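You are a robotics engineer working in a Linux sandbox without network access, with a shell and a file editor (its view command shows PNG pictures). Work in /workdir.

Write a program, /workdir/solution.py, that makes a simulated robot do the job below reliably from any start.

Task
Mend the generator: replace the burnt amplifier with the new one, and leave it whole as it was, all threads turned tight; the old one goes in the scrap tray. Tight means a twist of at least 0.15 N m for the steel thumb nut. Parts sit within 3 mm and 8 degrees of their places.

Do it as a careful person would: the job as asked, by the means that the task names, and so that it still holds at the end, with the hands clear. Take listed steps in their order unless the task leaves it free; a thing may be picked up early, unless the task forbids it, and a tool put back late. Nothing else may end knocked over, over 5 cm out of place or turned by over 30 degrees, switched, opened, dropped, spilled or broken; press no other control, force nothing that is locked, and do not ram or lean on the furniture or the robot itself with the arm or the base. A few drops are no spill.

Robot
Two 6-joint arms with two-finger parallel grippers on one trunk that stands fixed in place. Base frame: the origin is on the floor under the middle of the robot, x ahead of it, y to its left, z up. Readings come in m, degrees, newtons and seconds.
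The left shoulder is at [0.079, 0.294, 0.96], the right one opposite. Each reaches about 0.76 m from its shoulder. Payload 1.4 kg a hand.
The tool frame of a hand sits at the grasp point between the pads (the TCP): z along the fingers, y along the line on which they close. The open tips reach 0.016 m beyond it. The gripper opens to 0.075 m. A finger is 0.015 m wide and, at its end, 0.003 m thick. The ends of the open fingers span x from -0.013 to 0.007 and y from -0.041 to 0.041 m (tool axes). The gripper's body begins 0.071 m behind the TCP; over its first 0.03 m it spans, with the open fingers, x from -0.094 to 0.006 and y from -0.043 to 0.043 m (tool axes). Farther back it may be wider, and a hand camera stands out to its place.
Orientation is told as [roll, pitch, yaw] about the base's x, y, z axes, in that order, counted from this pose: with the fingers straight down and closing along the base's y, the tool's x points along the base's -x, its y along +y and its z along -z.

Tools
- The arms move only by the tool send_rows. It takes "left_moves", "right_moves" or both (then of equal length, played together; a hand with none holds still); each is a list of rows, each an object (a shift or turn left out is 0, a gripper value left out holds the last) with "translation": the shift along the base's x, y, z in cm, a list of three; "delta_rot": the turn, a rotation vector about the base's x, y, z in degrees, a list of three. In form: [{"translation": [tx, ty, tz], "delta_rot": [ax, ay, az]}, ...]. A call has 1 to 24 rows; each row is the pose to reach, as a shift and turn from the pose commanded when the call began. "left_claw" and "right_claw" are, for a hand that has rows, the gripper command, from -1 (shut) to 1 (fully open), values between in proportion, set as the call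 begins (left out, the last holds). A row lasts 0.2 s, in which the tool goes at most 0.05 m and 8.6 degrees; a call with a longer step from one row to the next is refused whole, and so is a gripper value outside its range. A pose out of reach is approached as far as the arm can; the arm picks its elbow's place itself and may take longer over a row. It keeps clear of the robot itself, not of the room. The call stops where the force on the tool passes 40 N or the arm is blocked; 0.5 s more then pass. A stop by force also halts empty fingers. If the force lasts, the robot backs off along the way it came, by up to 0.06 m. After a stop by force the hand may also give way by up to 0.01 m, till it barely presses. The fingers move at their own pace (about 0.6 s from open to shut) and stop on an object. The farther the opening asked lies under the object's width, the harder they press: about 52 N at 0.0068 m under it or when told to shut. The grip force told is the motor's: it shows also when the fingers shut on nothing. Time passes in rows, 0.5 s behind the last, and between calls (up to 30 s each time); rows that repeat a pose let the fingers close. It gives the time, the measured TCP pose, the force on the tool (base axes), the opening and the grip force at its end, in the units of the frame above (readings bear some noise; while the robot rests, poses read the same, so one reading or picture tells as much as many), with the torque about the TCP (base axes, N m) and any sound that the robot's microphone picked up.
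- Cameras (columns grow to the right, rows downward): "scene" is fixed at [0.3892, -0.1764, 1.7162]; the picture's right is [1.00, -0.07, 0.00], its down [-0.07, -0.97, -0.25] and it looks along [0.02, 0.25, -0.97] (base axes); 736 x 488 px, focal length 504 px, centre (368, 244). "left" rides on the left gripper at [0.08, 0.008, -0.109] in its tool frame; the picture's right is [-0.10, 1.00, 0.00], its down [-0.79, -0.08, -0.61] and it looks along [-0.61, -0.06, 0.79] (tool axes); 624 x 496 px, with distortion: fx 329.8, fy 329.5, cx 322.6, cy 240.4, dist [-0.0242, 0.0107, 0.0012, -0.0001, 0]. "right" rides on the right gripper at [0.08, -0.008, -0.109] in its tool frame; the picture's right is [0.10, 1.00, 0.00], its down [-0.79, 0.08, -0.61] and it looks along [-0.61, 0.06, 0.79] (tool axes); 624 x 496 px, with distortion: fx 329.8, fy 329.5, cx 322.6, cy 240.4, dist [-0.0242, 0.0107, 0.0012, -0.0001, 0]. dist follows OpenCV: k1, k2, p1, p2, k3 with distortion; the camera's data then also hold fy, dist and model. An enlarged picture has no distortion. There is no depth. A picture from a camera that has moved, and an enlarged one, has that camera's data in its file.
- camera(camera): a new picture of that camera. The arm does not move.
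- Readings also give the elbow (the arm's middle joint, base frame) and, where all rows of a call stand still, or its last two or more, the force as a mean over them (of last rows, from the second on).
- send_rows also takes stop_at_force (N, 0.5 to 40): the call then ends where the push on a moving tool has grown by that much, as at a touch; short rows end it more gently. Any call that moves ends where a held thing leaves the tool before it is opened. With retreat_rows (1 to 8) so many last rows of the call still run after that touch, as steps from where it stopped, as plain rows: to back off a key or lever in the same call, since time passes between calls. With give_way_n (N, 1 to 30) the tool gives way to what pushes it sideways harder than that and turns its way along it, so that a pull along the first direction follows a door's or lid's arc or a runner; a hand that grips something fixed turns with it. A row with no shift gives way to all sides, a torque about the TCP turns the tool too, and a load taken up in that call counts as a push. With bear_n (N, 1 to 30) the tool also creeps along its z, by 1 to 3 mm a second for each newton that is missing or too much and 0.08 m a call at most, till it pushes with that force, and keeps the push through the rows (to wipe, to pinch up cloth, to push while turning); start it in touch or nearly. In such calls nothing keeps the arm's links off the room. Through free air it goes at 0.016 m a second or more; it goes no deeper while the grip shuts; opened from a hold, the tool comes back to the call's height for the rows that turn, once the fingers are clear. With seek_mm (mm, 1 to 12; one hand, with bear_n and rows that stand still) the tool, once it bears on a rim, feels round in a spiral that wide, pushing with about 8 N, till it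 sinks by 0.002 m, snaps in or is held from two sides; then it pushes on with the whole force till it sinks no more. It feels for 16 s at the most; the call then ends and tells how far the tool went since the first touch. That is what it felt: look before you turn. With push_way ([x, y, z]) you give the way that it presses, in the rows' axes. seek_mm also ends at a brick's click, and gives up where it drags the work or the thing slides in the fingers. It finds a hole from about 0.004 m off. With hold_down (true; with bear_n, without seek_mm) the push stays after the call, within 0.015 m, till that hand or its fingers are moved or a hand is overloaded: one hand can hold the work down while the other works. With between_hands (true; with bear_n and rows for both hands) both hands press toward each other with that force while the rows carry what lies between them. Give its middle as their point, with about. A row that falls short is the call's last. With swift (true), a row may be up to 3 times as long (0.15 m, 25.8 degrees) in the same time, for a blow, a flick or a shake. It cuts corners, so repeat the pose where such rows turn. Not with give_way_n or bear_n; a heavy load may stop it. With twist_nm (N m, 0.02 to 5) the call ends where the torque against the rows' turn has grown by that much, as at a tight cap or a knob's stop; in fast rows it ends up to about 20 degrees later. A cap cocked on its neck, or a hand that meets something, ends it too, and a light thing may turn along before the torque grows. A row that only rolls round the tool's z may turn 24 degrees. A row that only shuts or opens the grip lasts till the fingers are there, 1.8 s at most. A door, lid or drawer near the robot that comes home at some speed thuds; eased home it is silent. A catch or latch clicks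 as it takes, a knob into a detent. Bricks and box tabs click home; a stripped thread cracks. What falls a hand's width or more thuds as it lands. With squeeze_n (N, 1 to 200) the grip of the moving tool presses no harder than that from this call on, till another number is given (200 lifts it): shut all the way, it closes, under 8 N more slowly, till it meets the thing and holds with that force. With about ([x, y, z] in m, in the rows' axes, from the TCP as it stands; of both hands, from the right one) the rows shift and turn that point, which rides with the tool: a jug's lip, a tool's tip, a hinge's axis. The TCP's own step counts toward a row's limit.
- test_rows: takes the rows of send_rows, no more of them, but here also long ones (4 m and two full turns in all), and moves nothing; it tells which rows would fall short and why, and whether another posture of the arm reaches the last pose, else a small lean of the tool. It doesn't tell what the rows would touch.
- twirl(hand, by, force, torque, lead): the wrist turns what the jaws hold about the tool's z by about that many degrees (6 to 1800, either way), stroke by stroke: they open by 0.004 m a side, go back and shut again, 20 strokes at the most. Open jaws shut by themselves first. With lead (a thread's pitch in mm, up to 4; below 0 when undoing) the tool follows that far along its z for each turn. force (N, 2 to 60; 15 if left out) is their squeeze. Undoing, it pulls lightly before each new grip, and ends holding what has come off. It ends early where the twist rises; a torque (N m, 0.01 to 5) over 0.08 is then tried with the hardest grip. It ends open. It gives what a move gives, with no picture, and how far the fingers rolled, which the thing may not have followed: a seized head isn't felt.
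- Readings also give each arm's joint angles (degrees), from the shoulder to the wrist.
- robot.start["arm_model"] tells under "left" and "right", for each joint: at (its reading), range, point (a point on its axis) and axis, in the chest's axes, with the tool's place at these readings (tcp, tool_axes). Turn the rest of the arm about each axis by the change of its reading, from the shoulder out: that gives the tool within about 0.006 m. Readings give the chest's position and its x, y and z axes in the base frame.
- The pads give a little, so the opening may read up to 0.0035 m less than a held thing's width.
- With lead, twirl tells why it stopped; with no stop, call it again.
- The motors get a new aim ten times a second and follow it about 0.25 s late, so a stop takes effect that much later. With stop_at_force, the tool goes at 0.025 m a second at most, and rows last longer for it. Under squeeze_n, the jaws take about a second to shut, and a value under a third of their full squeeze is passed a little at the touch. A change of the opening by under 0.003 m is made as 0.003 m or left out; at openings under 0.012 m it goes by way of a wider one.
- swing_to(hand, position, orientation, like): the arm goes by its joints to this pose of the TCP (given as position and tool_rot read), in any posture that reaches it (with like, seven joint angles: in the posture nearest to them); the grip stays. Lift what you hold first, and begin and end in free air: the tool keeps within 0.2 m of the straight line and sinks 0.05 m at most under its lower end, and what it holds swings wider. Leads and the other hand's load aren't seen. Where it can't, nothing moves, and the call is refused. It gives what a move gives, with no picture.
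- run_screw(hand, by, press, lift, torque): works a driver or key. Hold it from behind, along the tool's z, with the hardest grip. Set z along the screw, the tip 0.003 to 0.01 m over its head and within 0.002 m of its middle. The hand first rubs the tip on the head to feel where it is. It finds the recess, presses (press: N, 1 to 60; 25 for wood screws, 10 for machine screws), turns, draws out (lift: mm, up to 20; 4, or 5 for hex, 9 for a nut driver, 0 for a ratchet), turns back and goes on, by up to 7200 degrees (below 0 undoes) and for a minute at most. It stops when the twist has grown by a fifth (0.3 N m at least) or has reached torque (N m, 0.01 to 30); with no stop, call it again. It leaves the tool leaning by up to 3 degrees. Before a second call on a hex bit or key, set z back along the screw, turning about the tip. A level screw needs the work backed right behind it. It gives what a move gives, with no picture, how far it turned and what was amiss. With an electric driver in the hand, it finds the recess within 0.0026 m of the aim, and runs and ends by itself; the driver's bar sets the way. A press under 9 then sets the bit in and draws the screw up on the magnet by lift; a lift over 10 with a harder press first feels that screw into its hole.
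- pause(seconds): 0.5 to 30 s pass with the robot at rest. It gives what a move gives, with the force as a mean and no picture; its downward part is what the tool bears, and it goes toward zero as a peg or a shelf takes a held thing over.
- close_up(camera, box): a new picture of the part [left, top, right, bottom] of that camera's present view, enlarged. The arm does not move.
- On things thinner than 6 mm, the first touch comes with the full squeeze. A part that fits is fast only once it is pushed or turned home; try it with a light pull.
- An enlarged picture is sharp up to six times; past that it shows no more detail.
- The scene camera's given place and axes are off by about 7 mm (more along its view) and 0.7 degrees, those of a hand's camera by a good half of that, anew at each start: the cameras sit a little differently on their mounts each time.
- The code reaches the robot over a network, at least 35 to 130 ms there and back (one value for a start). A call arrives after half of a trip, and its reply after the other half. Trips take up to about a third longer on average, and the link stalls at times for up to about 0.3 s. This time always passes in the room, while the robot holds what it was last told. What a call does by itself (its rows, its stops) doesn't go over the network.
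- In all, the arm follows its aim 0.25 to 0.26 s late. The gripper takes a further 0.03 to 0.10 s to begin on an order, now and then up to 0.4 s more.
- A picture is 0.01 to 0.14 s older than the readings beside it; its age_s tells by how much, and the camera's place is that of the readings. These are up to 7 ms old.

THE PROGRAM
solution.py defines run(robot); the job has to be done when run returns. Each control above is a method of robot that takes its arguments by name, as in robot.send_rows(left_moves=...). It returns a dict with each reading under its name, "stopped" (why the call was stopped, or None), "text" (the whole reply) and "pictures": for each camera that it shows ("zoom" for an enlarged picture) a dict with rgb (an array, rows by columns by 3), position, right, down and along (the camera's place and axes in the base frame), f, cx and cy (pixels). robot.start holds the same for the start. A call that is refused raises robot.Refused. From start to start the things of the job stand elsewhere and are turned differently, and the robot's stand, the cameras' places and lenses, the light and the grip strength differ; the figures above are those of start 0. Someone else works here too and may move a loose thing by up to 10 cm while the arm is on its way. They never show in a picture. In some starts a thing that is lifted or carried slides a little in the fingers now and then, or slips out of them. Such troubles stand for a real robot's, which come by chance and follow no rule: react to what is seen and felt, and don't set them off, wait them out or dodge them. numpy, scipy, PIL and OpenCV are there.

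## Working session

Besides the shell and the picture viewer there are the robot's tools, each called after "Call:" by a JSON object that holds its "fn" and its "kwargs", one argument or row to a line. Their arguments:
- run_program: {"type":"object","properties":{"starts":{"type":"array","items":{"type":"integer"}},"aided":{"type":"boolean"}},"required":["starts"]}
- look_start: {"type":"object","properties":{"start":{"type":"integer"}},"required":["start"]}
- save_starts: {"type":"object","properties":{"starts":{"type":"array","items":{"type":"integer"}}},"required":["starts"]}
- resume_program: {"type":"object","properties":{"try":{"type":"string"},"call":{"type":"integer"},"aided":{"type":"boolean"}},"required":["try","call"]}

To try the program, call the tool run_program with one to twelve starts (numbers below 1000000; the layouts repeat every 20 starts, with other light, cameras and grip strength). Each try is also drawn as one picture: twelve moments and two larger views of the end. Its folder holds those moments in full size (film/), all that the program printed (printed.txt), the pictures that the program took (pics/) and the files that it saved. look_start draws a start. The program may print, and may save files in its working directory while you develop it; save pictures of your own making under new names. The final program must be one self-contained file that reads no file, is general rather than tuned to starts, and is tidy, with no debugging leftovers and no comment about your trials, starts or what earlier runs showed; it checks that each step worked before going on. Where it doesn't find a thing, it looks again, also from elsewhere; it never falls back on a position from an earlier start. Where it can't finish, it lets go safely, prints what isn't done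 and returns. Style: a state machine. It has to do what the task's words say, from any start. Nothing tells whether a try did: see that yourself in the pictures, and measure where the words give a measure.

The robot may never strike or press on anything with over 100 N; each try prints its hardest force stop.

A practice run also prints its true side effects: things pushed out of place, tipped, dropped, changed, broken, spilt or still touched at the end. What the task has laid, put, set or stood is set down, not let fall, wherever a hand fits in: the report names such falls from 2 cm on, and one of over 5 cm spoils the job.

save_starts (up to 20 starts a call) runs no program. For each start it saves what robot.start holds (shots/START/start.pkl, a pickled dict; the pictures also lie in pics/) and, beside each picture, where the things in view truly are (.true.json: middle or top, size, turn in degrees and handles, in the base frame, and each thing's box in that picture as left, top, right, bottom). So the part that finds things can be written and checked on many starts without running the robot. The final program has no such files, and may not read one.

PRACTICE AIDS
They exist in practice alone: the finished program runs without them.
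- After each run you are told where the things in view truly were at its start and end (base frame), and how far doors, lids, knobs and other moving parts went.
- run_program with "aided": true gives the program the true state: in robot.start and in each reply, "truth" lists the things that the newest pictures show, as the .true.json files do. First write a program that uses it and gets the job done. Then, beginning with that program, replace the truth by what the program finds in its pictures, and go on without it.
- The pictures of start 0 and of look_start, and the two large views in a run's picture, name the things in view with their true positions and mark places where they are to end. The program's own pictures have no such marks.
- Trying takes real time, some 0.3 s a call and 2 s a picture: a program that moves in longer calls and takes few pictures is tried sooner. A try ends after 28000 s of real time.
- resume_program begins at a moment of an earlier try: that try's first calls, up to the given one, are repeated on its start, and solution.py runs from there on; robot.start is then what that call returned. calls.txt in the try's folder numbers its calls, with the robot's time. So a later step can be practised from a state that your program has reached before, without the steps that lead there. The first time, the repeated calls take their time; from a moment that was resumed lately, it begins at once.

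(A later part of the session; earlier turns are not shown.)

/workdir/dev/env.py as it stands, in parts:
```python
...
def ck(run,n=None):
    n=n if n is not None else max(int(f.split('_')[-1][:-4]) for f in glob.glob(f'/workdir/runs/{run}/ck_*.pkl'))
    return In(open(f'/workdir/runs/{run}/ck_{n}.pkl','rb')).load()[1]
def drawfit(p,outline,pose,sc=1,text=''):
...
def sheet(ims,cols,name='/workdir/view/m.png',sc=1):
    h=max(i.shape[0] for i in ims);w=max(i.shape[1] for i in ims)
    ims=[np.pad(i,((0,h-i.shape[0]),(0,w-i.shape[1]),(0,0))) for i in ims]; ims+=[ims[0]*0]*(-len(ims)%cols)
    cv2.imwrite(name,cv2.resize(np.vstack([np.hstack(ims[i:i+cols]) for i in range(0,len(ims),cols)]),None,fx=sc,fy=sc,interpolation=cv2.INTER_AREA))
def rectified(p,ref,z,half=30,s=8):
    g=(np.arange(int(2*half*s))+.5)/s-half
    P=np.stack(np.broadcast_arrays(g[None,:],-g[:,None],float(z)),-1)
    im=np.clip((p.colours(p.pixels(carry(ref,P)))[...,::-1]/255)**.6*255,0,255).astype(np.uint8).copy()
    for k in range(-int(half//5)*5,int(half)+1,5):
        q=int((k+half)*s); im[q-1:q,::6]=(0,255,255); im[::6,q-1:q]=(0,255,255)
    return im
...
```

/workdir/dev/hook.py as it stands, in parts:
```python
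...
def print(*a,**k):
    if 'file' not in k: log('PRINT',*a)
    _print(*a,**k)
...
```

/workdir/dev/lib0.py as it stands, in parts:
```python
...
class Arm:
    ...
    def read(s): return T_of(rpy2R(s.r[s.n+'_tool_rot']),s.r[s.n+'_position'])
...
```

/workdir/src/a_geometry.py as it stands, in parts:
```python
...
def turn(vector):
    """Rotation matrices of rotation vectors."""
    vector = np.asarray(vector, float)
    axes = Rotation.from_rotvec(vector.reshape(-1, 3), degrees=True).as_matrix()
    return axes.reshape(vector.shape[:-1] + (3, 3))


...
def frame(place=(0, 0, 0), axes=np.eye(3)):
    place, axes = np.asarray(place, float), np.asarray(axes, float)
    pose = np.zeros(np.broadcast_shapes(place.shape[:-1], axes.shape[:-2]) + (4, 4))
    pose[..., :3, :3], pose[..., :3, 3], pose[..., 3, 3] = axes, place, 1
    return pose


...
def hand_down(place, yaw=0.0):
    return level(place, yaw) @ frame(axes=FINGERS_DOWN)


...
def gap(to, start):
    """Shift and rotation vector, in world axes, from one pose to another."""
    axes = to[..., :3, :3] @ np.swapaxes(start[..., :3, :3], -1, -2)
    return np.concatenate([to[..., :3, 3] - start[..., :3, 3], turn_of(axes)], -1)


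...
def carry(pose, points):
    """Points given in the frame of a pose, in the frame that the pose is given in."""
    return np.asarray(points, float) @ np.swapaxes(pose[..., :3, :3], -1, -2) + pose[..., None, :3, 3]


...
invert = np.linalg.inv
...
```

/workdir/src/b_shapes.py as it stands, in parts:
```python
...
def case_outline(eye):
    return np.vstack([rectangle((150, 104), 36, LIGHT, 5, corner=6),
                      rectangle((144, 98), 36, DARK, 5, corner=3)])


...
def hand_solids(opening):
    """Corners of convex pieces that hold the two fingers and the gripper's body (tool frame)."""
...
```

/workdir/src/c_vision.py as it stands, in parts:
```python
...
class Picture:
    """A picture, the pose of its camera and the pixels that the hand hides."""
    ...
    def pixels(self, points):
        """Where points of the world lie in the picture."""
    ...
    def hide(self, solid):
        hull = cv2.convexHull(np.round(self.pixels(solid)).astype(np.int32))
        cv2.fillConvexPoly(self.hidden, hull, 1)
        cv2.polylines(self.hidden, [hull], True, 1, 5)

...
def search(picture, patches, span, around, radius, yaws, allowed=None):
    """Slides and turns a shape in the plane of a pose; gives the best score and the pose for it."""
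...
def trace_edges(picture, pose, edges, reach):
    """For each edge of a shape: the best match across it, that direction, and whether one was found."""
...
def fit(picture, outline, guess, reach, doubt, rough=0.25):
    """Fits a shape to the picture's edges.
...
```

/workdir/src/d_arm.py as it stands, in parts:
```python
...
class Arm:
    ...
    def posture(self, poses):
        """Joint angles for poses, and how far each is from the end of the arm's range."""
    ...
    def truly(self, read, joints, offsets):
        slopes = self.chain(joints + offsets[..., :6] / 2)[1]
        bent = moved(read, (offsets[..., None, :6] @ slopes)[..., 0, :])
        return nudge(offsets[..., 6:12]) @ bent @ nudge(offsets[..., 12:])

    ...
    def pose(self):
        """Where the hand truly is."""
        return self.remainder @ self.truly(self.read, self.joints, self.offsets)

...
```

Call:
{"fn": "run_program", "kwargs": {
  "starts": [40,41,42,43,44,45,46,47,48,49,50,51],
  "aided": true
}}

```text
start 40: the program ran to its end; ended at 1227 s after 681 calls; force stops 0; side effects: none; picture: runs/029_start40/film.png
truly, at the start (base frame, m): generator cover middle [0.407, 0.088, 0.79], turned -45.0 degrees; amplifier middle [0.575, 0.026, 0.756], turned -145.0 degrees; steel thumb nut middle [0.385, 0.149, 0.792], turned -45.0 degrees; steel thumb nut middle [0.467, 0.067, 0.792], turned -45.0 degrees; ribbed knob middle [0.366, 0.09, 0.794], turned -45.0 degrees; ribbed knob middle [0.408, 0.047, 0.794], turned -45.0 degrees; scrap tray top [0.557, -0.109, 0.75], turned -154.0 degrees; generator case middle [0.407, 0.088, 0.771], turned -45.0 degrees; repair work board middle [0.421, 0.103, 0.747], turned -45.0 degrees; generator leaflet middle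 [0.643, 0.302, 0.873], turned -52.0 degrees; scrap tray middle [0.557, -0.109, 0.758], turned 26.0 degrees; folded club t-shirt middle [0.232, 0.567, 0.771], turned -44.0 degrees; folded club t-shirt middle [0.235, 0.576, 0.75], turned -46.0 degrees
truly, at the end (base frame, m): generator cover middle [0.464, 0.185, 0.754], turned -47.0 degrees; amplifier middle [0.376, 0.275, 0.756], turned 163.0 degrees; steel thumb nut middle [0.293, 0.248, 0.753], turned 37.0 degrees; steel thumb nut middle [0.385, -0.025, 0.753], turned 2.0 degrees; ribbed knob middle [0.26, 0.184, 0.754], turned -76.0 degrees; ribbed knob middle [0.435, 0.009, 0.754], turned 45.0 degrees; burnt amplifier middle [0.541, -0.113, 0.76], turned 116.0 degrees; scrap tray top [0.557, -0.109, 0.75], turned -154.0 degrees; folded club t-shirt middle [0.232, 0.567, 0.771], turned -44.0 degrees; folded club t-shirt middle [0.235, 0.576, 0.75], turned -46.0 degrees; generator case middle [0.366, 0.104, 0.771], turned -47.0 degrees; repair work board middle [0.421, 0.102, 0.747], turned -45.0 degrees
Trouble in 'plug in the new amplifier': the new amplifier does not go in.
Trouble in 'plug in the new amplifier': the new amplifier does not go in.
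Trouble in 'plug in the new amplifier': the new amplifier does not go in.
Trouble in 'plug in the new amplifier': the new amplifier does not go in.
Not done: plug in the new amplifier; put the cover on; turn the nuts on tight; push the knobs on; put the generator back in its place.

start 41: the program ran to its end; ended at 1067 s after 543 calls; force stops 0; side effects: none; picture: runs/029_start41/film.png
truly, at the start (base frame, m): generator cover middle [0.371, 0.124, 0.79], turned -45.0 degrees; amplifier middle [0.327, 0.243, 0.756], turned -16.0 degrees; steel thumb nut middle [0.35, 0.185, 0.792], turned -45.0 degrees; steel thumb nut middle [0.432, 0.103, 0.792], turned -45.0 degrees; ribbed knob middle [0.33, 0.125, 0.794], turned -45.0 degrees; ribbed knob middle [0.373, 0.083, 0.794], turned -45.0 degrees; scrap tray top [0.54, 0.059, 0.75], turned -150.0 degrees; generator case middle [0.371, 0.124, 0.771], turned -45.0 degrees; repair work board middle [0.385, 0.138, 0.747], turned -45.0 degrees; generator leaflet middle [0.53, 0.404, 0.873], turned -40.0 degrees; scrap tray middle [0.54, 0.059, 0.758], turned 30.0 degrees; folded club t-shirt middle [0.196, 0.602, 0.771], turned -44.0 degrees
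truly, at the end (base frame, m): generator cover middle [0.369, 0.121, 0.79], turned -46.0 degrees; steel thumb nut middle [0.349, 0.182, 0.792], turned -26.0 degrees; steel thumb nut middle [0.43, 0.098, 0.792], turned -59.0 degrees; ribbed knob middle [0.328, 0.123, 0.794], turned -46.0 degrees; ribbed knob middle [0.37, 0.08, 0.794], turned -47.0 degrees; burnt amplifier middle [0.533, 0.066, 0.76], turned -29.0 degrees; scrap tray top [0.54, 0.059, 0.75], turned -150.0 degrees; folded club t-shirt middle [0.196, 0.602, 0.771], turned -44.0 degrees; folded club t-shirt middle [0.199, 0.612, 0.75], turned -46.0 degrees; generator leaflet middle [0.53, 0.404, 0.873], turned -40.0 degrees; generator case middle [0.369, 0.121, 0.771], turned -46.0 degrees; repair work board middle [0.385, 0.138, 0.747], turned -45.0 degrees
Trouble in 'find the things': the right camera gets no clear view of the generator.
Trouble in 'find the things': the right camera gets no clear view of the generator.
The generator is mended.

start 42: the program ran to its end; ended at 1172 s after 648 calls; force stops 0; side effects: none; picture: runs/029_start42/film.png
truly, at the start (base frame, m): generator cover middle [0.336, 0.088, 0.79], turned -45.0 degrees; amplifier middle [0.431, -0.111, 0.756], turned 12.0 degrees; steel thumb nut middle [0.315, 0.149, 0.792], turned -45.0 degrees; steel thumb nut middle [0.397, 0.067, 0.792], turned -45.0 degrees; ribbed knob middle [0.295, 0.09, 0.794], turned -45.0 degrees; ribbed knob middle [0.337, 0.047, 0.794], turned -45.0 degrees; scrap tray top [0.488, 0.024, 0.75], turned 19.0 degrees; generator leaflet middle [0.487, 0.379, 0.873], turned -43.0 degrees; generator case middle [0.336, 0.088, 0.771], turned -45.0 degrees; repair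 work board middle [0.35, 0.103, 0.747], turned -45.0 degrees; scrap tray middle [0.488, 0.024, 0.758], turned -161.0 degrees; folded club t-shirt middle [0.161, 0.567, 0.771], turned -44.0 degrees; folded club t-shirt middle [0.164, 0.576, 0.75], turned -46.0 degrees
truly, at the end (base frame, m): generator cover middle [0.282, 0.239, 0.754], turned 14.0 degrees; amplifier middle [0.49, -0.086, 0.756], turned 105.0 degrees; steel thumb nut middle [0.432, 0.137, 0.753], turned 42.0 degrees; steel thumb nut middle [0.498, 0.121, 0.753], turned 85.0 degrees; ribbed knob middle [0.384, 0.168, 0.754], turned -46.0 degrees; ribbed knob middle [0.339, -0.036, 0.754], turned -14.0 degrees; burnt amplifier middle [0.488, 0.026, 0.76], turned 79.0 degrees; scrap tray top [0.488, 0.024, 0.75], turned 19.0 degrees; folded club t-shirt middle [0.161, 0.567, 0.771], turned -44.0 degrees; folded club t-shirt middle [0.164, 0.576, 0.75], turned -46.0 degrees; generator leaflet middle [0.487, 0.379, 0.873], turned -43.0 degrees; repair work board middle [0.35, 0.103, 0.747], turned -45.0 degrees; generator case middle [0.335, 0.087, 0.771], turned -46.0 degrees
Trouble in 'plug in the new amplifier': the new amplifier does not go in.
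Trouble in 'plug in the new amplifier': the new amplifier does not go in.
Trouble in 'plug in the new amplifier': the new amplifier does not go in.
Trouble in 'plug in the new amplifier': the new amplifier does not go in.
Not done: plug in the new amplifier; put the cover on; turn the nuts on tight; push the knobs on; put the generator back in its place.

start 43: the program ran to its end; ended at 1631 s after 814 calls; force stops 0; side effects: none; picture: runs/029_start43/film.png
truly, at the start (base frame, m): generator cover middle [0.477, 0.159, 0.79], turned -45.0 degrees; amplifier middle [0.472, 0.028, 0.756], turned 95.0 degrees; steel thumb nut middle [0.456, 0.22, 0.792], turned -45.0 degrees; steel thumb nut middle [0.538, 0.138, 0.792], turned -45.0 degrees; ribbed knob middle [0.436, 0.161, 0.794], turned -45.0 degrees; ribbed knob middle [0.479, 0.118, 0.794], turned -45.0 degrees; scrap tray top [0.686, 0.007, 0.75], turned 135.0 degrees; generator case middle [0.477, 0.159, 0.771], turned -45.0 degrees; repair work board middle [0.491, 0.173, 0.747], turned -45.0 degrees
truly, at the end (base frame, m): generator cover middle [0.489, 0.174, 0.79], turned -42.0 degrees; steel thumb nut middle [0.463, 0.234, 0.792], turned -5.0 degrees; steel thumb nut middle [0.55, 0.157, 0.792], turned -31.0 degrees; ribbed knob middle [0.447, 0.174, 0.794], turned -41.0 degrees; ribbed knob middle [0.492, 0.134, 0.794], turned -43.0 degrees; burnt amplifier middle [0.685, 0.011, 0.76], turned -45.0 degrees; scrap tray top [0.686, 0.007, 0.75], turned 135.0 degrees; folded club t-shirt middle [0.302, 0.638, 0.771], turned -44.0 degrees; folded club t-shirt middle [0.305, 0.647, 0.75], turned -46.0 degrees
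Trouble in 'plug in the new amplifier': the new amplifier does not go in.
Trouble in 'put the generator back in its place': the generator does not get to its place.
Trouble in 'put the generator back in its place': the generator does not get to its place.
Trouble in 'put the generator back in its place': the generator does not get to its place.
Trouble in 'put the generator back in its place': the generator does not get to its place.
Not done: put the generator back in its place.

start 44: the program ran to its end; ended at 1487 s after 806 calls; force stops 0; side effects: none; picture: runs/029_start44/film.png
truly, at the start (base frame, m): generator cover middle [0.477, 0.159, 0.79], turned -45.0 degrees; amplifier middle [0.482, 0.032, 0.756], turned 95.0 degrees; steel thumb nut middle [0.456, 0.22, 0.792], turned -45.0 degrees; steel thumb nut middle [0.538, 0.138, 0.792], turned -45.0 degrees; ribbed knob middle [0.436, 0.161, 0.794], turned -45.0 degrees; ribbed knob middle [0.479, 0.118, 0.794], turned -45.0 degrees; scrap tray top [0.611, 0.1, 0.75], turned -137.0 degrees; generator case middle [0.477, 0.159, 0.771], turned -45.0 degrees; repair work board middle [0.491, 0.173, 0.747], turned -45.0 degrees; scrap tray middle [0.611, 0.1, 0.758], turned 43.0 degrees; generator leaflet middle [0.714, 0.346, 0.873], turned -45.0 degrees
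truly, at the end (base frame, m): generator cover middle [0.482, 0.166, 0.79], turned -44.0 degrees; steel thumb nut middle [0.46, 0.227, 0.792], turned -43.0 degrees; steel thumb nut middle [0.543, 0.146, 0.792], turned 175.0 degrees; ribbed knob middle [0.441, 0.167, 0.794], turned -45.0 degrees; ribbed knob middle [0.484, 0.125, 0.794], turned -45.0 degrees; burnt amplifier middle [0.602, 0.105, 0.76], turned 163.0 degrees; scrap tray top [0.611, 0.1, 0.75], turned -137.0 degrees; folded club t-shirt middle [0.302, 0.638, 0.771], turned -44.0 degrees; folded club t-shirt middle [0.305, 0.647, 0.75], turned -46.0 degrees; generator case middle [0.482, 0.166, 0.771], turned -44.0 degrees
Trouble in 'plug in the new amplifier': the new amplifier does not go in.
Trouble in 'plug in the new amplifier': the new amplifier does not go in.
The generator is mended.

start 45: the program ran to its end; ended at 1528 s after 715 calls; force stops 0; side effects: none; picture: runs/029_start45/film.png
truly, at the start (base frame, m): generator cover middle [0.407, 0.018, 0.79], turned -45.0 degrees; amplifier middle [0.464, -0.147, 0.756], turned -36.0 degrees; steel thumb nut middle [0.385, 0.078, 0.792], turned -45.0 degrees; steel thumb nut middle [0.467, -0.004, 0.792], turned -45.0 degrees; ribbed knob middle [0.366, 0.019, 0.794], turned -45.0 degrees; ribbed knob middle [0.408, -0.023, 0.794], turned -45.0 degrees; scrap tray top [0.615, -0.134, 0.75], turned 135.0 degrees; generator case middle [0.407, 0.018, 0.771], turned -45.0 degrees; repair work board middle [0.421, 0.032, 0.747], turned -45.0 degrees; scrap tray middle [0.615, -0.134, 0.758], turned -45.0 degrees; generator leaflet middle [0.619, 0.282, 0.873], turned -41.0 degrees; folded club t-shirt middle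 [0.232, 0.496, 0.771], turned -44.0 degrees; folded club t-shirt middle [0.235, 0.506, 0.75], turned -46.0 degrees
truly, at the end (base frame, m): generator cover middle [0.421, 0.037, 0.79], turned -43.0 degrees; steel thumb nut middle [0.397, 0.098, 0.792], turned 27.0 degrees; steel thumb nut middle [0.482, 0.019, 0.792], turned -49.0 degrees; ribbed knob middle [0.379, 0.037, 0.794], turned -42.0 degrees; ribbed knob middle [0.423, -0.003, 0.794], turned -41.0 degrees; burnt amplifier middle [0.609, -0.138, 0.76], turned -163.0 degrees; scrap tray top [0.615, -0.135, 0.75], turned 135.0 degrees; folded club t-shirt middle [0.232, 0.496, 0.771], turned -44.0 degrees; folded club t-shirt middle [0.235, 0.506, 0.75], turned -46.0 degrees
Trouble in 'turn the nuts on tight': the left nut has been moved.
Trouble in 'put the generator back in its place': the generator does not get to its place.
Trouble in 'put the generator back in its place': the generator does not get to its place.
Trouble in 'put the generator back in its place': the generator does not get to its place.
Trouble in 'put the generator back in its place': the generator does not get to its place.
Not done: put the generator back in its place.

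start 46: the program ran to its end; ended at 564 s after 246 calls; force stops 0; side effects: tg case was pushed out of place; tg amp is still touched; picture: runs/029_start46/film.png
truly, at the start (base frame, m): generator cover middle [0.477, 0.018, 0.79], turned -45.0 degrees; amplifier middle [0.474, -0.141, 0.756], turned -130.0 degrees; steel thumb nut middle [0.456, 0.078, 0.792], turned -45.0 degrees; steel thumb nut middle [0.538, -0.004, 0.792], turned -45.0 degrees; ribbed knob middle [0.436, 0.019, 0.794], turned -45.0 degrees; ribbed knob middle [0.479, -0.023, 0.794], turned -45.0 degrees; scrap tray top [0.615, -0.181, 0.75], turned -94.0 degrees; generator case middle [0.477, 0.018, 0.771], turned -45.0 degrees; repair work board middle [0.491, 0.032, 0.747], turned -45.0 degrees; scrap tray middle [0.615, -0.181, 0.758], turned 86.0 degrees; generator leaflet middle [0.614, 0.296, 0.873], turned -44.0 degrees
truly, at the end (base frame, m): generator cover middle [0.471, 0.161, 0.754], turned -46.0 degrees; amplifier middle [0.412, 0.115, 0.829], turned 133.0 degrees; steel thumb nut middle [0.436, -0.043, 0.753], turned -116.0 degrees; ribbed knob middle [0.47, 0.005, 0.754], turned 75.0 degrees; burnt amplifier middle [0.6, -0.183, 0.76], turned -4.0 degrees; scrap tray top [0.615, -0.181, 0.75], turned -94.0 degrees; generator case middle [0.378, 0.082, 0.771], turned -46.0 degrees; repair work board middle [0.491, 0.032, 0.747], turned -45.0 degrees; folded club t-shirt middle [0.302, 0.496, 0.771], turned -44.0 degrees; folded club t-shirt middle [0.305, 0.506, 0.75], turned -46.0 degrees; generator leaflet middle [0.614, 0.296, 0.873], turned -44.0 degrees; scrap tray middle [0.615, -0.181, 0.758], turned 86.0 degrees
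Trouble in 'lift off the cover': the left arm stopped: stopped in row 13 (left hand): the held thing left the tool; the commanded pose is now the measured one.
Trouble in 'plug in the new amplifier': the right arm does not reach that far.
Trouble in 'plug in the new amplifier': the right arm does not reach that far.
Trouble in 'plug in the new amplifier': the right arm does not reach that far.
Trouble in 'plug in the new amplifier': the right arm does not reach that far.
Not done: plug in the new amplifier; put the cover on; turn the nuts on tight; push the knobs on; put the generator back in its place.

start 47: the program ran to its end; ended at 1546 s after 860 calls; force stops 0; side effects: none; picture: runs/029_start47/film.png
truly, at the start (base frame, m): generator cover middle [0.371, 0.194, 0.79], turned -45.0 degrees; amplifier middle [0.523, 0.108, 0.756], turned 36.0 degrees; steel thumb nut middle [0.35, 0.255, 0.792], turned -45.0 degrees; steel thumb nut middle [0.432, 0.173, 0.792], turned -45.0 degrees; ribbed knob middle [0.33, 0.196, 0.794], turned -45.0 degrees; ribbed knob middle [0.373, 0.153, 0.794], turned -45.0 degrees; scrap tray top [0.58, 0.042, 0.75], turned 135.0 degrees; generator case middle [0.371, 0.194, 0.771], turned -45.0 degrees; repair work board middle [0.385, 0.209, 0.747], turned -45.0 degrees; generator leaflet middle [0.617, 0.428, 0.873], turned -48.0 degrees; folded club t-shirt middle [0.196, 0.673, 0.771], turned -44.0 degrees; folded club t-shirt middle [0.199, 0.682, 0.75], turned -46.0 degrees; scrap tray middle [0.58, 0.042, 0.758], turned -45.0 degrees
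truly, at the end (base frame, m): generator cover middle [0.371, 0.193, 0.79], turned -46.0 degrees; steel thumb nut middle [0.351, 0.255, 0.792], turned 36.0 degrees; steel thumb nut middle [0.431, 0.171, 0.792], turned -58.0 degrees; ribbed knob middle [0.33, 0.196, 0.794], turned -44.0 degrees; ribbed knob middle [0.372, 0.153, 0.794], turned -44.0 degrees; burnt amplifier middle [0.564, 0.056, 0.76], turned -13.0 degrees; scrap tray top [0.58, 0.042, 0.75], turned 135.0 degrees; folded club t-shirt middle [0.196, 0.673, 0.771], turned -44.0 degrees; folded club t-shirt middle [0.199, 0.682, 0.75], turned -46.0 degrees; generator case middle [0.371, 0.194, 0.771], turned -46.0 degrees; repair work board middle [0.385, 0.209, 0.747], turned -45.0 degrees
Trouble in 'plug in the new amplifier': the new amplifier does not go in.
Trouble in 'plug in the new amplifier': the new amplifier does not go in.
Trouble in 'plug in the new amplifier': the new amplifier does not go in.
The generator is mended.

start 48: the program ran to its end; ended at 1208 s after 595 calls; force stops 0; side effects: none; picture: runs/029_start48/film.png
truly, at the start (base frame, m): generator cover middle [0.442, 0.194, 0.79], turned -45.0 degrees; amplifier middle [0.533, -0.035, 0.756], turned 170.0 degrees; steel thumb nut middle [0.421, 0.255, 0.792], turned -45.0 degrees; steel thumb nut middle [0.503, 0.173, 0.792], turned -45.0 degrees; ribbed knob middle [0.401, 0.196, 0.794], turned -45.0 degrees; ribbed knob middle [0.443, 0.153, 0.794], turned -45.0 degrees; scrap tray top [0.603, 0.053, 0.75], turned -13.0 degrees; generator case middle [0.442, 0.194, 0.771], turned -45.0 degrees; repair work board middle [0.456, 0.209, 0.747], turned -45.0 degrees; scrap tray middle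 [0.603, 0.053, 0.758], turned 167.0 degrees; generator leaflet middle [0.632, 0.443, 0.873], turned -47.0 degrees; folded club t-shirt middle [0.267, 0.673, 0.771], turned -44.0 degrees
truly, at the end (base frame, m): generator cover middle [0.447, 0.198, 0.79], turned -46.0 degrees; steel thumb nut middle [0.428, 0.259, 0.792], turned 1.0 degrees; steel thumb nut middle [0.508, 0.175, 0.792], turned 126.0 degrees; ribbed knob middle [0.407, 0.2, 0.794], turned -45.0 degrees; ribbed knob middle [0.448, 0.157, 0.794], turned -48.0 degrees; burnt amplifier middle [0.624, 0.045, 0.76], turned -12.0 degrees; scrap tray top [0.603, 0.053, 0.75], turned -13.0 degrees; folded club t-shirt middle [0.267, 0.673, 0.771], turned -44.0 degrees; folded club t-shirt middle [0.27, 0.682, 0.75], turned -46.0 degrees; generator case middle [0.448, 0.198, 0.771], turned -46.0 degrees; repair work board middle [0.456, 0.209, 0.747], turned -45.0 degrees; generator leaflet middle [0.632, 0.443, 0.873], turned -47.0 degrees
Trouble in 'push the knobs on': the volume knob has been moved.
The generator is mended.

start 49: the program ran to its end; ended at 1089 s after 622 calls; force stops 0; side effects: none; picture: runs/029_start49/film.png
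truly, at the start (base frame, m): generator cover middle [0.371, 0.053, 0.79], turned -45.0 degrees; amplifier middle [0.526, 0.048, 0.756], turned 97.0 degrees; steel thumb nut middle [0.35, 0.114, 0.792], turned -45.0 degrees; steel thumb nut middle [0.432, 0.032, 0.792], turned -45.0 degrees; ribbed knob middle [0.33, 0.054, 0.794], turned -45.0 degrees; ribbed knob middle [0.373, 0.012, 0.794], turned -45.0 degrees; scrap tray top [0.44, -0.181, 0.75], turned 19.0 degrees; generator case middle [0.371, 0.053, 0.771], turned -45.0 degrees; scrap tray middle [0.44, -0.181, 0.758], turned -161.0 degrees; repair work board middle [0.385, 0.067, 0.747], turned -45.0 degrees; generator leaflet middle [0.602, 0.287, 0.873], turned -44.0 degrees; folded club t-shirt middle [0.196, 0.532, 0.771], turned -44.0 degrees; folded club t-shirt middle [0.199, 0.541, 0.75], turned -46.0 degrees
truly, at the end (base frame, m): amplifier middle [0.416, 0.17, 0.756], turned -136.0 degrees; steel thumb nut middle [0.461, -0.022, 0.753], turned -73.0 degrees; ribbed knob middle [0.447, 0.12, 0.754], turned -75.0 degrees; burnt amplifier middle [0.437, -0.184, 0.76], turned 139.0 degrees; scrap tray top [0.44, -0.181, 0.75], turned 19.0 degrees; folded club t-shirt middle [0.196, 0.532, 0.771], turned -44.0 degrees; folded club t-shirt middle [0.199, 0.541, 0.75], turned -46.0 degrees; scrap tray middle [0.44, -0.181, 0.758], turned -161.0 degrees; generator leaflet middle [0.602, 0.287, 0.873], turned -44.0 degrees
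Trouble in 'plug in the new amplifier': the new amplifier does not go in.
Trouble in 'plug in the new amplifier': the new amplifier does not go in.
Trouble in 'plug in the new amplifier': the new amplifier does not go in.
Trouble in 'plug in the new amplifier': the new amplifier does not go in.
Not done: plug in the new amplifier; put the cover on; turn the nuts on tight; push the knobs on; put the generator back in its place.

start 50: the program ran to its end; ended at 1191 s after 704 calls; force stops 0; side effects: none; picture: runs/029_start50/film.png
truly, at the start (base frame, m): generator cover middle [0.407, 0.018, 0.79], turned -45.0 degrees; amplifier middle [0.537, 0.067, 0.756], turned 171.0 degrees; steel thumb nut middle [0.385, 0.078, 0.792], turned -45.0 degrees; steel thumb nut middle [0.467, -0.004, 0.792], turned -45.0 degrees; ribbed knob middle [0.366, 0.019, 0.794], turned -45.0 degrees; ribbed knob middle [0.408, -0.023, 0.794], turned -45.0 degrees; scrap tray top [0.615, -0.134, 0.75], turned 135.0 degrees; generator case middle [0.407, 0.018, 0.771], turned -45.0 degrees; repair work board middle [0.421, 0.032, 0.747], turned -45.0 degrees; scrap tray middle [0.615, -0.134, 0.758], turned -45.0 degrees
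truly, at the end (base frame, m): generator cover middle [0.303, 0.115, 0.754], turned 44.0 degrees; amplifier middle [0.527, -0.202, 0.756], turned 44.0 degrees; steel thumb nut middle [0.426, 0.087, 0.753], turned 120.0 degrees; steel thumb nut middle [0.477, -0.174, 0.753], turned -67.0 degrees; ribbed knob middle [0.442, -0.123, 0.754], turned -45.0 degrees; ribbed knob middle [0.49, -0.079, 0.754], turned -165.0 degrees; burnt amplifier middle [0.607, -0.128, 0.76], turned -45.0 degrees; scrap tray top [0.615, -0.134, 0.75], turned 135.0 degrees; folded club t-shirt middle [0.232, 0.496, 0.771], turned -44.0 degrees; folded club t-shirt middle [0.235, 0.506, 0.75], turned -46.0 degrees
Trouble in 'find the things': the generator is nowhere to be seen.
Trouble in 'find the things': the generator is nowhere to be seen.
Trouble in 'find the things': the generator is nowhere to be seen.
Trouble in 'plug in the new amplifier': the new amplifier does not go in.
Trouble in 'plug in the new amplifier': the new amplifier does not go in.
Trouble in 'plug in the new amplifier': the new amplifier does not go in.
Trouble in 'plug in the new amplifier': the fingers did not get round the new amplifier.
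Not done: plug in the new amplifier; put the cover on; turn the nuts on tight; push the knobs on; put the generator back in its place.

start 51: the program ran to its end; ended at 839 s after 387 calls; force stops 0; side effects: tg case was pushed out of place; picture: runs/029_start51/film.png
truly, at the start (base frame, m): generator cover middle [0.477, 0.159, 0.79], turned -45.0 degrees; amplifier middle [0.45, 0.311, 0.756], turned -21.0 degrees; steel thumb nut middle [0.456, 0.22, 0.792], turned -45.0 degrees; steel thumb nut middle [0.538, 0.138, 0.792], turned -45.0 degrees; ribbed knob middle [0.436, 0.161, 0.794], turned -45.0 degrees; ribbed knob middle [0.479, 0.118, 0.794], turned -45.0 degrees; scrap tray top [0.662, 0.045, 0.75], turned 46.0 degrees; generator case middle [0.477, 0.159, 0.771], turned -45.0 degrees; repair work board middle [0.491, 0.173, 0.747], turned -45.0 degrees; folded club t-shirt middle [0.302, 0.638, 0.771], turned -44.0 degrees
truly, at the end (base frame, m): generator cover middle [0.421, 0.189, 0.79], turned -45.0 degrees; steel thumb nut middle [0.4, 0.251, 0.792], turned 19.0 degrees; steel thumb nut middle [0.52, 0.106, 0.753], turned -78.0 degrees; ribbed knob middle [0.501, 0.248, 0.754], turned -45.0 degrees; ribbed knob middle [0.442, 0.057, 0.754], turned -14.0 degrees; burnt amplifier middle [0.654, 0.05, 0.76], turned -13.0 degrees; scrap tray top [0.662, 0.045, 0.75], turned 46.0 degrees; folded club t-shirt middle [0.302, 0.638, 0.771], turned -44.0 degrees; folded club t-shirt middle [0.305, 0.647, 0.75], turned -46.0 degrees; generator case middle [0.421, 0.19, 0.771], turned -45.0 degrees
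Trouble in 'turn the nuts on tight': the right nut has been moved.
Trouble in 'turn the nuts on tight': the right nut has been moved.
Trouble in 'turn the nuts on tight': the right nut has been moved.
Trouble in 'turn the nuts on tight': the right nut has been moved.
Not done: turn the nuts on tight; push the knobs on; put the generator back in its place.
```

```bash
cd /workdir && f(){ awk '/FIT_AMP/{f=1} /FIT_COVER/{f=0} f' runs/029_start$1/log.txt | grep "send:\|heard\|PRINT\|regard" | sed -E 's/ +send: hand\[[^]]*\] y[-0-9]+ l[0-9]+//; s/Mz[-0-9.]+ op[0-9.]+ //; s/ +/ /g' | cut -c1-110 | head -$2; }; f 42 42; echo; f 40 26
```

```text
#208 477s F[-0.1 -1.4 0.2] part[ 1.4 -2. 12.8] tilt[-0.2 0.4] y179.8
#210 477s regard: True m=0.96 s=0.89 grip[-0.6 -0.1 27.3] tilt[0. 0.6] moved[ 0.3 -0.1 0.2 0.4 -0.4 -0.2]
#211 480s F[ 2. 3.2 -0.1] part[ 0.3 -0.4 6.9] tilt[0.1 0.3] y-179.9
#213 483s F[0.4 0.5 0.3] part[-0.2 0.9 9.3] tilt[-0.1 0.1] y180.0
#215 485s F[-1.7 -3.3 3.8] part[0.3 0.1 5.3] tilt[-0.2 0.8] y179.9
#216 488s F[2. 3.9 7.3] part[-0.7 0.2 5.4] tilt[-0. -0.1] y-180.0
#218 491s F[ 0.6 -1.7 6.1] part[0.1 0.4 6.2] tilt[-0.1 0.3] y179.8
#220 494s F[1.5 3.9 6.7] part[0.2 0.5 6.5] tilt[-0.2 0.6] y179.8
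#222 497s F[-3.8 -6.2 4.9] part[0.5 0.1 6.2] tilt[-0.2 0.9] y179.6
#224 501s F[ 2.3 4.2 -1. ] part[ 1.1 1. 15.5] tilt[-0.3 -0.3] y179.9
#226 501s regard: True m=0.96 s=0.89 grip[-0.6 -0.1 27.3] tilt[-0. 0.5] moved[-0. -0.1 -0. -0.1 0. -0. ]
#227 504s F[-0.4 -0.5 -0.1] part[ 0.3 -1.4 6.1] tilt[-0.2 0.5] y180.0
#229 507s F[-0.2 -0.7 -0.7] part[-0.3 0.8 7.7] tilt[0.1 0.2] y-179.9
#231 509s F[-0.5 -1.4 3.2] part[0.2 0.1 5.5] tilt[-0. 0.4] y-180.0
#232 512s F[-1.6 -1.7 4.6] part[-0. -0.1 5.2] tilt[ 0.1 -0. ] y-180.0
#234 515s F[-0.1 0. 4.7] part[0.2 0.6 6.6] tilt[-0.3 0.2] y179.8
#236 517s F[-1.6 -0.8 5.7] part[0.2 1. 6.1] tilt[-0.4 0.3] y179.8
#238 520s F[-3.8 -4.6 4.4] part[0.6 0.9 5.9] tilt[-0.7 0.5] y179.7
#240 524s F[-1.2 -2.5 -0.4] part[ 0.4 1.8 18.7] tilt[-0.1 -0.4] y180.0
#242 524s regard: True m=0.95 s=0.90 grip[-0.1 -0.2 27.2] tilt[-0.1 0.4] moved[ 0.4 -0.3 0.1 -0.1 0.1 -0. ]
#243 528s F[ 0.9 0.1 -0.7] part[ 0.1 2. 11.5] tilt[-0. -0.5] y179.8
#245 530s F[-0.9 -1.4 0.3] part[ 0.2 -0.7 10.4] tilt[-0.1 0.1] y179.8
#247 533s F[-1.4 -0.5 5. ] part[ 1.2 -1. 5.4] tilt[-0.2 0.5] y179.9
#248 536s F[-1.8 -1.9 4.4] part[ 0.7 -1.5 5.2] tilt[-0.1 0.2] y180.0
#250 538s F[2.3 3.4 7.1] part[-0.3 -1. 6.2] tilt[-0.3 0.4] y179.9
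#252 541s F[1.5 3.1 8.2] part[-0.1 -1.1 6.4] tilt[-0.5 0.9] y179.9
#254 544s F[2.3 1.6 8. ] part[ 0.6 -1.2 6.4] tilt[-0.7 1.5] y179.9
#256 548s F[0.7 2.4 0.3] part[ 0.1 0.2 13.6] tilt[-0.2 -0.1] y179.9
#258 548s regard: True m=0.96 s=0.89 grip[-0.6 -0.1 27.2] tilt[-0. 0.5] moved[-0.4 0.3 -0.1 0.1 -0. -0. ]
#259 552s F[-3. -3. -0.2] part[-0.8 1.6 10.6] tilt[-0. -0.1] y-179.8
#261 554s F[1.1 2.1 0.9] part[-0.5 2. 8.2] tilt[0.1 0.1] y-180.0
#263 556s F[-3.1 -2.8 2.7] part[-0.2 0.5 5. ] tilt[-0.2 0.5] y-180.0
#264 559s F[0.4 0.2 4.3] part[-0.5 1.1 3.7] tilt[ 0.2 -0.1] y-179.9
#266 562s F[1.9 1.8 6.5] part[-0.3 2. 4.6] tilt[-0.1 0. ] y180.0
#268 565s F[1.9 2.7 6.9] part[-0.1 1.8 4.4] tilt[-0.1 0.4] y-180.0
#270 567s F[1.2 2.9 7.3] part[-0.2 1.7 4.6] tilt[-0.2 0.4] y179.8
#272 572s F[-1. -0.7 -0.6] part[ 0.8 -0.3 15.1] tilt[-0.1 0. ] y180.0
#274 572s regard: True m=0.96 s=0.89 grip[-0.6 -0.1 27.3] tilt[-0. 0.3] moved[-0. -0. -0. -0.1 0.1 0.1]
#275 575s F[ 0.2 -0.3 0. ] part[ 0.3 1.6 11.8] tilt[ 0. -0.2] y179.9
#277 578s F[-0.7 -2.4 1.5] part[-0.3 2. 10.4] tilt[ 0.1 -0.2] y180.0
#279 580s F[-0.6 -0.5 3.3] part[0.2 0.8 5.3] tilt[-0.1 0.4] y-180.0
#280 583s F[-1. -1.9 5.2] part[-0.5 1.1 3.9] tilt[ 0.1 -0.2] y-179.8

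#239 553s regard: True m=0.79 s=0.89 grip[ 5.8 -0.5 29.4] tilt[-32.7 -0.1] moved[ 1.5 3.6 -0.3 0.2 0.1 0.2]
#255 591s F[-0.1 0. -0.1] part[-1.5 0.2 14.1] tilt[0.4 0.1] y0.1
#257 591s regard: True m=0.98 s=1.00 grip[-0. -0. 27.6] tilt[-0.2 -0.1] moved[-0.4 0.3 0.3 0.2 0.1 0.2]
#258 594s F[-2.3 1.5 0.4] part[0.4 0.4 9. ] tilt[0.1 0.2] y0.2
#260 597s F[ 0.9 0.3 -0.6] part[ 1.1 -0.5 9.1] tilt[0.1 0. ] y-0.1
#262 599s F[-2. 0. 3.8] part[-0.7 0.4 5.3] tilt[0.6 0.2] y0.2
#263 602s F[-2.8 1. 5.3] part[-0.2 0.2 4.5] tilt[ 0.1 -0. ] y0.0
#265 605s F[-0.6 -0.5 4.8] part[-0.4 0.3 5. ] tilt[0.2 0. ] y-0.0
#267 607s F[ 0.2 -0.8 5.2] part[-0.3 0.3 4.8] tilt[ 0.1 -0.1] y-0.0
#269 610s F[-3.1 1.5 6. ] part[-0.2 -0.4 4.8] tilt[ 0.2 -0.1] y-0.2
#271 614s F[ 1. -1.1 0.2] part[-0.9 -0.6 14.6] tilt[0.3 0.1] y-0.1
#273 614s regard: True m=0.98 s=0.90 grip[-0. -0. 27.6] tilt[-0.2 -0.1] moved[ 0. 0. -0. 0. -0. 0.1]
#274 617s F[-3.2 2.4 -1.5] part[ 0.6 -0. 9.5] tilt[0.1 0. ] y-0.1
#276 620s F[-3.4 1.5 0.3] part[1. 0.5 9.1] tilt[0.2 0. ] y0.0
#278 622s F[-2.2 1.6 4.4] part[-0.1 0.7 5.2] tilt[0.7 0.3] y-0.0
#279 625s F[-3.1 2.3 4.3] part[0.3 0.5 4. ] tilt[ 0. -0.] y-0.1
#281 627s F[-1.5 0.2 5. ] part[-0.3 0.3 4.7] tilt[ 0. -0.] y-0.1
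#283 630s F[ 0.9 -0.6 5.2] part[-0.2 0.3 4.8] tilt[-0.1 -0.1] y-0.1
#285 632s F[-1.4 0.9 4.2] part[-0.2 -0. 4.6] tilt[ 0. -0.1] y-0.0
#287 636s F[ 0.6 -0.6 -0.2] part[ 0.6 -0.1 15.7] tilt[-0.1 0. ] y-0.3
#289 636s regard: True m=0.99 s=1.00 grip[-0. -0.1 27.6] tilt[-0.2 -0. ] moved[-0. -0. 0. -0.1 0. -0. ]
#290 640s F[ 0.6 -0.2 0.3] part[ 2.8 0. 10.2] tilt[-0.3 0.1] y-0.0
#292 642s F[ 1.1 -0.6 -1. ] part[0.7 0.1 9.1] tilt[-0.1 -0. ] y0.1
#294 644s F[-3.5 2.5 3. ] part[-1. -0.6 5.4] tilt[0.7 0.2] y0.1
#295 647s F[0.9 0.3 5.9] part[-0.3 -0.1 4.3] tilt[ 0.2 -0. ] y-0.1
#297 650s F[-2.4 0.4 6. ] part[-0.5 -0.5 4.7] tilt[ 0.3 -0.4] y-0.1
```

```bash
cd /workdir && for s in 42 49 50 47 44 43; do echo "== $s $(grep 'taking' runs/029_start$s/log.txt | tail -n +14 | awk '{print $4}' | uniq | tr '\n' ' ')"; awk '/FIT_AMP/{f=1} /FIT_COVER/{f=0} f' runs/029_start$s/log.txt | grep "send:" | python3 -c "
import sys,re,numpy as np
R=[]
for l in sys.stdin:
    m=re.search(r'F\[([^]]*)\].*part\[([^]]*)\].*y([-0-9.]+)$',l)
    if m:
        F=np.array(m[1].split(),float); p=np.array(m[2].split(),float)
        if F[2]>3.5: R.append(p)
R=np.array(R); np.set_printoptions(precision=1,suppress=True,linewidth=200)
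print(np.histogram(R[:,2],np.arange(3,8,.4))[0])
for lo,hi in ((3,5),(5.8,8)):
    k=(R[:,2]>lo)&(R[:,2]<hi); print(lo,hi,k.sum(),R[k].mean(0),R[k].std(0))
"; done; ls runs/029_start42/pics | sed -n '/^3[0-9][0-9]_right.png/p' | head -12 | tr '\n' ' '; grep -n "" runs/029_start42/calls.txt | sed -n 262,270p; cat runs/029_start42/pics/300_*.json | head -c 700
```

```text
== 42 right 
[ 0  4  2 12 15 19 12  7 26  8  0  1]
3 5 33 [-0.1  1.5  4.4] [0.5 0.4 0.4]
5.8 8 41 [-0.1  0.2  6.4] [0.7 0.6 0.3]
== 49 left 
[ 0  0  3 17 20 47  8  4  2  0  3  0]
3 5 40 [-0.1  0.1  4.6] [0.3 0.6 0.3]
5.8 8 8 [-0.2  0.8  6.6] [2.  1.3 0.6]
== 50 right 
[ 1  6  3  5 30 13  6  3 12  6  0  0]
3 5 45 [-0.9 -0.4  4.5] [0.6 0.4 0.5]
5.8 8 21 [-0.9  0.5  6.4] [0.8 0.6 0.3]
== 47 left 
[ 0  0  3 19 25 21  4  9 10  9 12  3]
3 5 47 [-0.  -0.1  4.6] [0.3 0.4 0.3]
5.8 8 41 [-0.4  0.1  6.7] [1.7 1.3 0.5]
== 44 left 
[ 0  0  1 18 30 10  3  6 13  4  2  0]
3 5 49 [-0.4 -0.2  4.6] [0.3 0.4 0.2]
5.8 8 24 [-0.2  0.6  6.4] [1.1 0.5 0.3]
== 43 left 
[ 0  2  5  1  7 11  4  2  0  0  2  1]
3 5 15 [-0.2 -0.1  4.3] [0.4 0.4 0.5]
5.8 8 5 [ 1.6 -0.   6.8] [0.3 0.2 0.6]
300_right.png 303_right.png 305_right.png 309_right.png 311_right.png 313_right.png 315_right.png 317_right.png 320_right.png 322_right.png 325_right.png 327_right.png 262:262 554.4 s camera
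263:263 556.5 s send_rows
264:264 559.4 s send_rows
265:265 559.5 s camera
266:266 562.0 s send_rows
267:267 562.2 s camera
268:268 564.7 s send_rows
269:269 564.8 s camera
270:270 567.3 s send_rows
{"position": [0.4054, 0.0478, 0.9107], "right": [-0.6371, -0.7707, -0.0089], "down": [-0.6028, 0.4911, 0.6289], "along": [-0.4803, 0.406, -0.7775], "f": 329.8, "cx": 322.6, "cy": 240.4, "fy": 329.5, "dist": [-0.0242, 0.0107, 0.0012, -0.0001, 0], "model": "radial", "age_s": 0.026}
```

```bash
cd /workdir && cat > /tmp/a.py <<'E'
exec(open('/workdir/dev/env.py').read())
import json
def load(f):
    d=json.load(open(f[:-4]+'.json')); d['rgb']=cv2.imread(f)[...,::-1]; return Picture(d)
def nth(run,call):
    L=[l.split() for l in open(f'runs/{run}/calls.txt')]; fs=sorted(glob.glob(f'runs/{run}/pics/*.png'),key=lambda f:int(os.path.basename(f).split('_')[0]))
    return fs,L
ims=[]
for run,f,side in (('029_start42','311_right',1),('029_start42','313_right',1),('029_start49',None,0)):
    J=ck(run); b=J.bench; a=b.arms[side]
    if f is None:
        f=[x for x in sorted(glob.glob(f'runs/{run}/pics/*_left.png'))][-12]; 
    else: f=f'runs/{run}/pics/{f}.png'
    p=load(f); read=p.pose@invert(a.nominal_mount); j=a.posture(read)[0]; T=a.truly(read,j,a.offsets); p.pose=T@a.mount_error@a.nominal_mount
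    for s in hand_solids(23): p.hide(carry(T,s))
    r=fit(p,case_outline,b.generator.pose,5,[3,3,3,1,1,1]); print(f,r.matched,r.seen,gap(r.pose,b.generator.pose),'mount',gap(a.mount_error,np.eye(4)))
    ims.append(drawfit(p,case_outline,r.pose,1.3))
sheet(ims[::2],2)
E
python3 /tmp/a.py
```

```text
runs/029_start42/pics/311_right.png 0.9708029197080292 0.7287234042553191 [ 1.2 -1.1 -0.1  0.   0.1 -0.2] mount [ 0.2 -0.2  0.5  0.1 -0.1 -0.2]
runs/029_start42/pics/313_right.png 0.9708029197080292 0.7287234042553191 [ 1.1 -0.9 -0.3 -0.   0.1 -0.1] mount [ 0.2 -0.2  0.5  0.1 -0.1 -0.2]
runs/029_start49/pics/644_left.png 1.0 0.601063829787234 [-0.3 -0.7  0.9 -0.  -0.  -0.1] mount [-4.6  1.8  1.7 -0.   0.   0. ]
```

View /workdir/view/m.png

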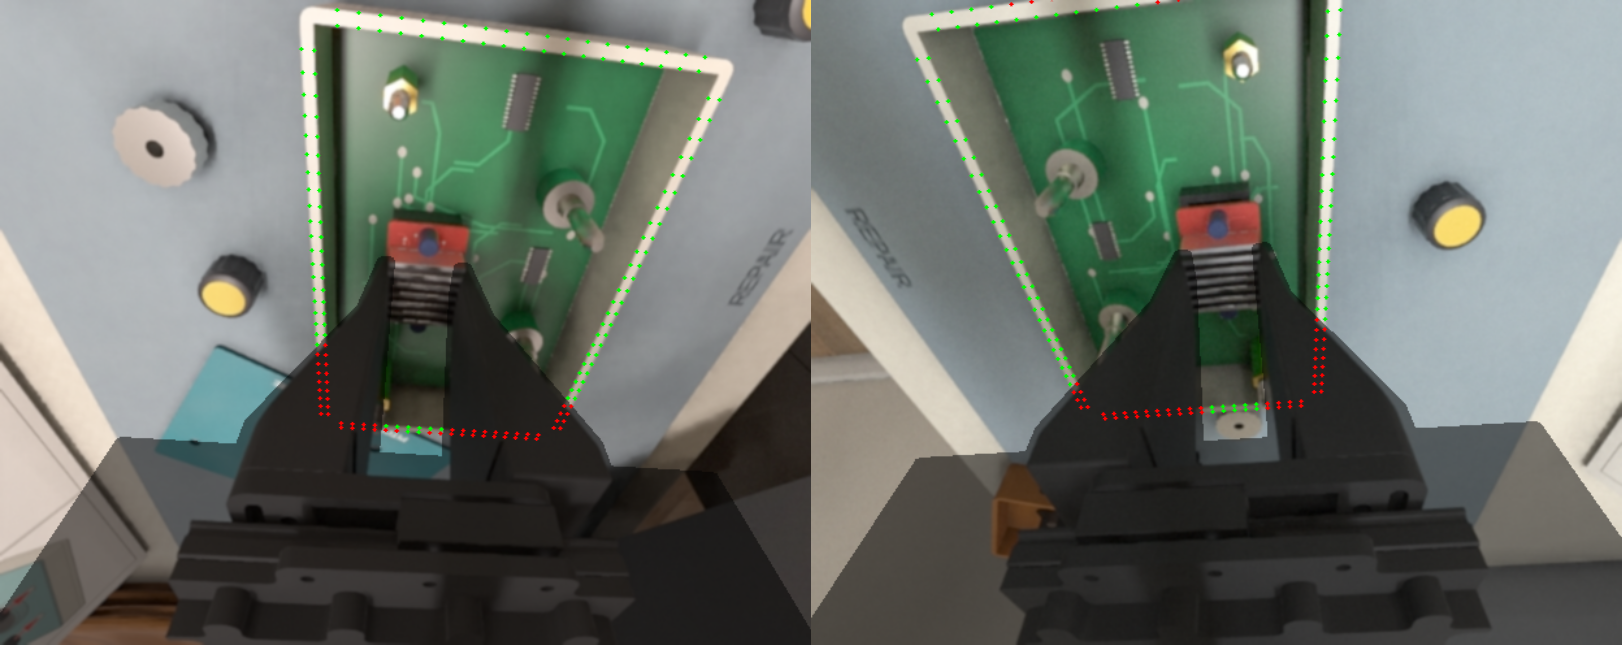

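```bash
cd /workdir && cat > /tmp/a.py <<'E'
exec(open('/workdir/dev/env.py').read())
import json
np.set_printoptions(precision=2)
def load(f):
    d=json.load(open(f[:-4]+'.json')); d['rgb']=cv2.imread(f)[...,::-1]; return Picture(d)
ims=[]
for run,f,side in (('029_start42','311_right',1),('029_start49','644_left',0)):
    J=ck(run); b=J.bench; a=b.arms[side]; G=b.generator.pose
    p=load(f'runs/{run}/pics/{f}.png'); read=p.pose@invert(a.nominal_mount); j=a.posture(read)[0]; T=a.truly(read,j,a.offsets); p.pose=T@a.mount_error@a.nominal_mount
    for s in hand_solids(23): p.hide(carry(T,s))
    base=fit(p,case_outline,G,5,[5,5,5,5,5,5]).pose
    for roll in (-2,-1,0,1,2):
        g=base@frame((0,16,36),turn((roll,0,0)))@frame((0,-16,-36)); r=fit(p,case_outline,g,3,[5,5,5,.001,5,5])
        e=case_outline(None); m,ac,fo=trace_edges(p,r.pose,e,3); res=((p.pixels(carry(r.pose,e[:,:3]))-m)*ac).sum(1)[fo]
        print(run,roll,'pins in hand',(invert(T)@r.pose@[0,16,19,1])[:3],'rms',res.std().round(2),r.matched.round(2))
    am=fit(p,amplifier_outline,T@hand_down((0,0,0)).T@frame((0,0,-27.3)),1.5,[2,2,2,1,1,1]); print('amp',am.matched,(invert(T)@am.pose)[:3,3],'in case',(invert(base)@am.pose)[:3,3])
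    p.hidden*=0
    for z in (19,51): ims.append(rectified(p,base@frame((0,16,0)),z,70,5))
sheet(ims,2,sc=.8)
E
python3 /tmp/a.py
```

```text
029_start42 -2 pins in hand [-0.84 -0.06 27.43] rms 0.53 0.91
029_start42 -1 pins in hand [-0.88 -0.11 26.64] rms 0.29 0.97
029_start42 0 pins in hand [-0.78 -0.09 26.05] rms 0.23 0.97
029_start42 1 pins in hand [-0.72 -0.1  25.33] rms 0.38 0.96
029_start42 2 pins in hand [-0.74 -0.15 24.41] rms 0.6 0.93
amp 0.8865979381443299 [-0.14  0.05 27.14] in case [ 0.64 15.86 17.91]
029_start49 -2 pins in hand [ 1.93 -1.41 32.76] rms 0.45 0.93
029_start49 -1 pins in hand [ 1.91 -1.39 32.06] rms 0.26 0.99
029_start49 0 pins in hand [ 1.95 -1.41 31.48] rms 0.2 1.0
029_start49 1 pins in hand [ 2.   -1.41 30.85] rms 0.28 1.0
029_start49 2 pins in hand [ 1.95 -1.35 29.94] rms 0.63 0.9
amp 0.9615384615384616 [ 1.02  0.13 27.2 ] in case [ 0.9  17.53 23.29]
```

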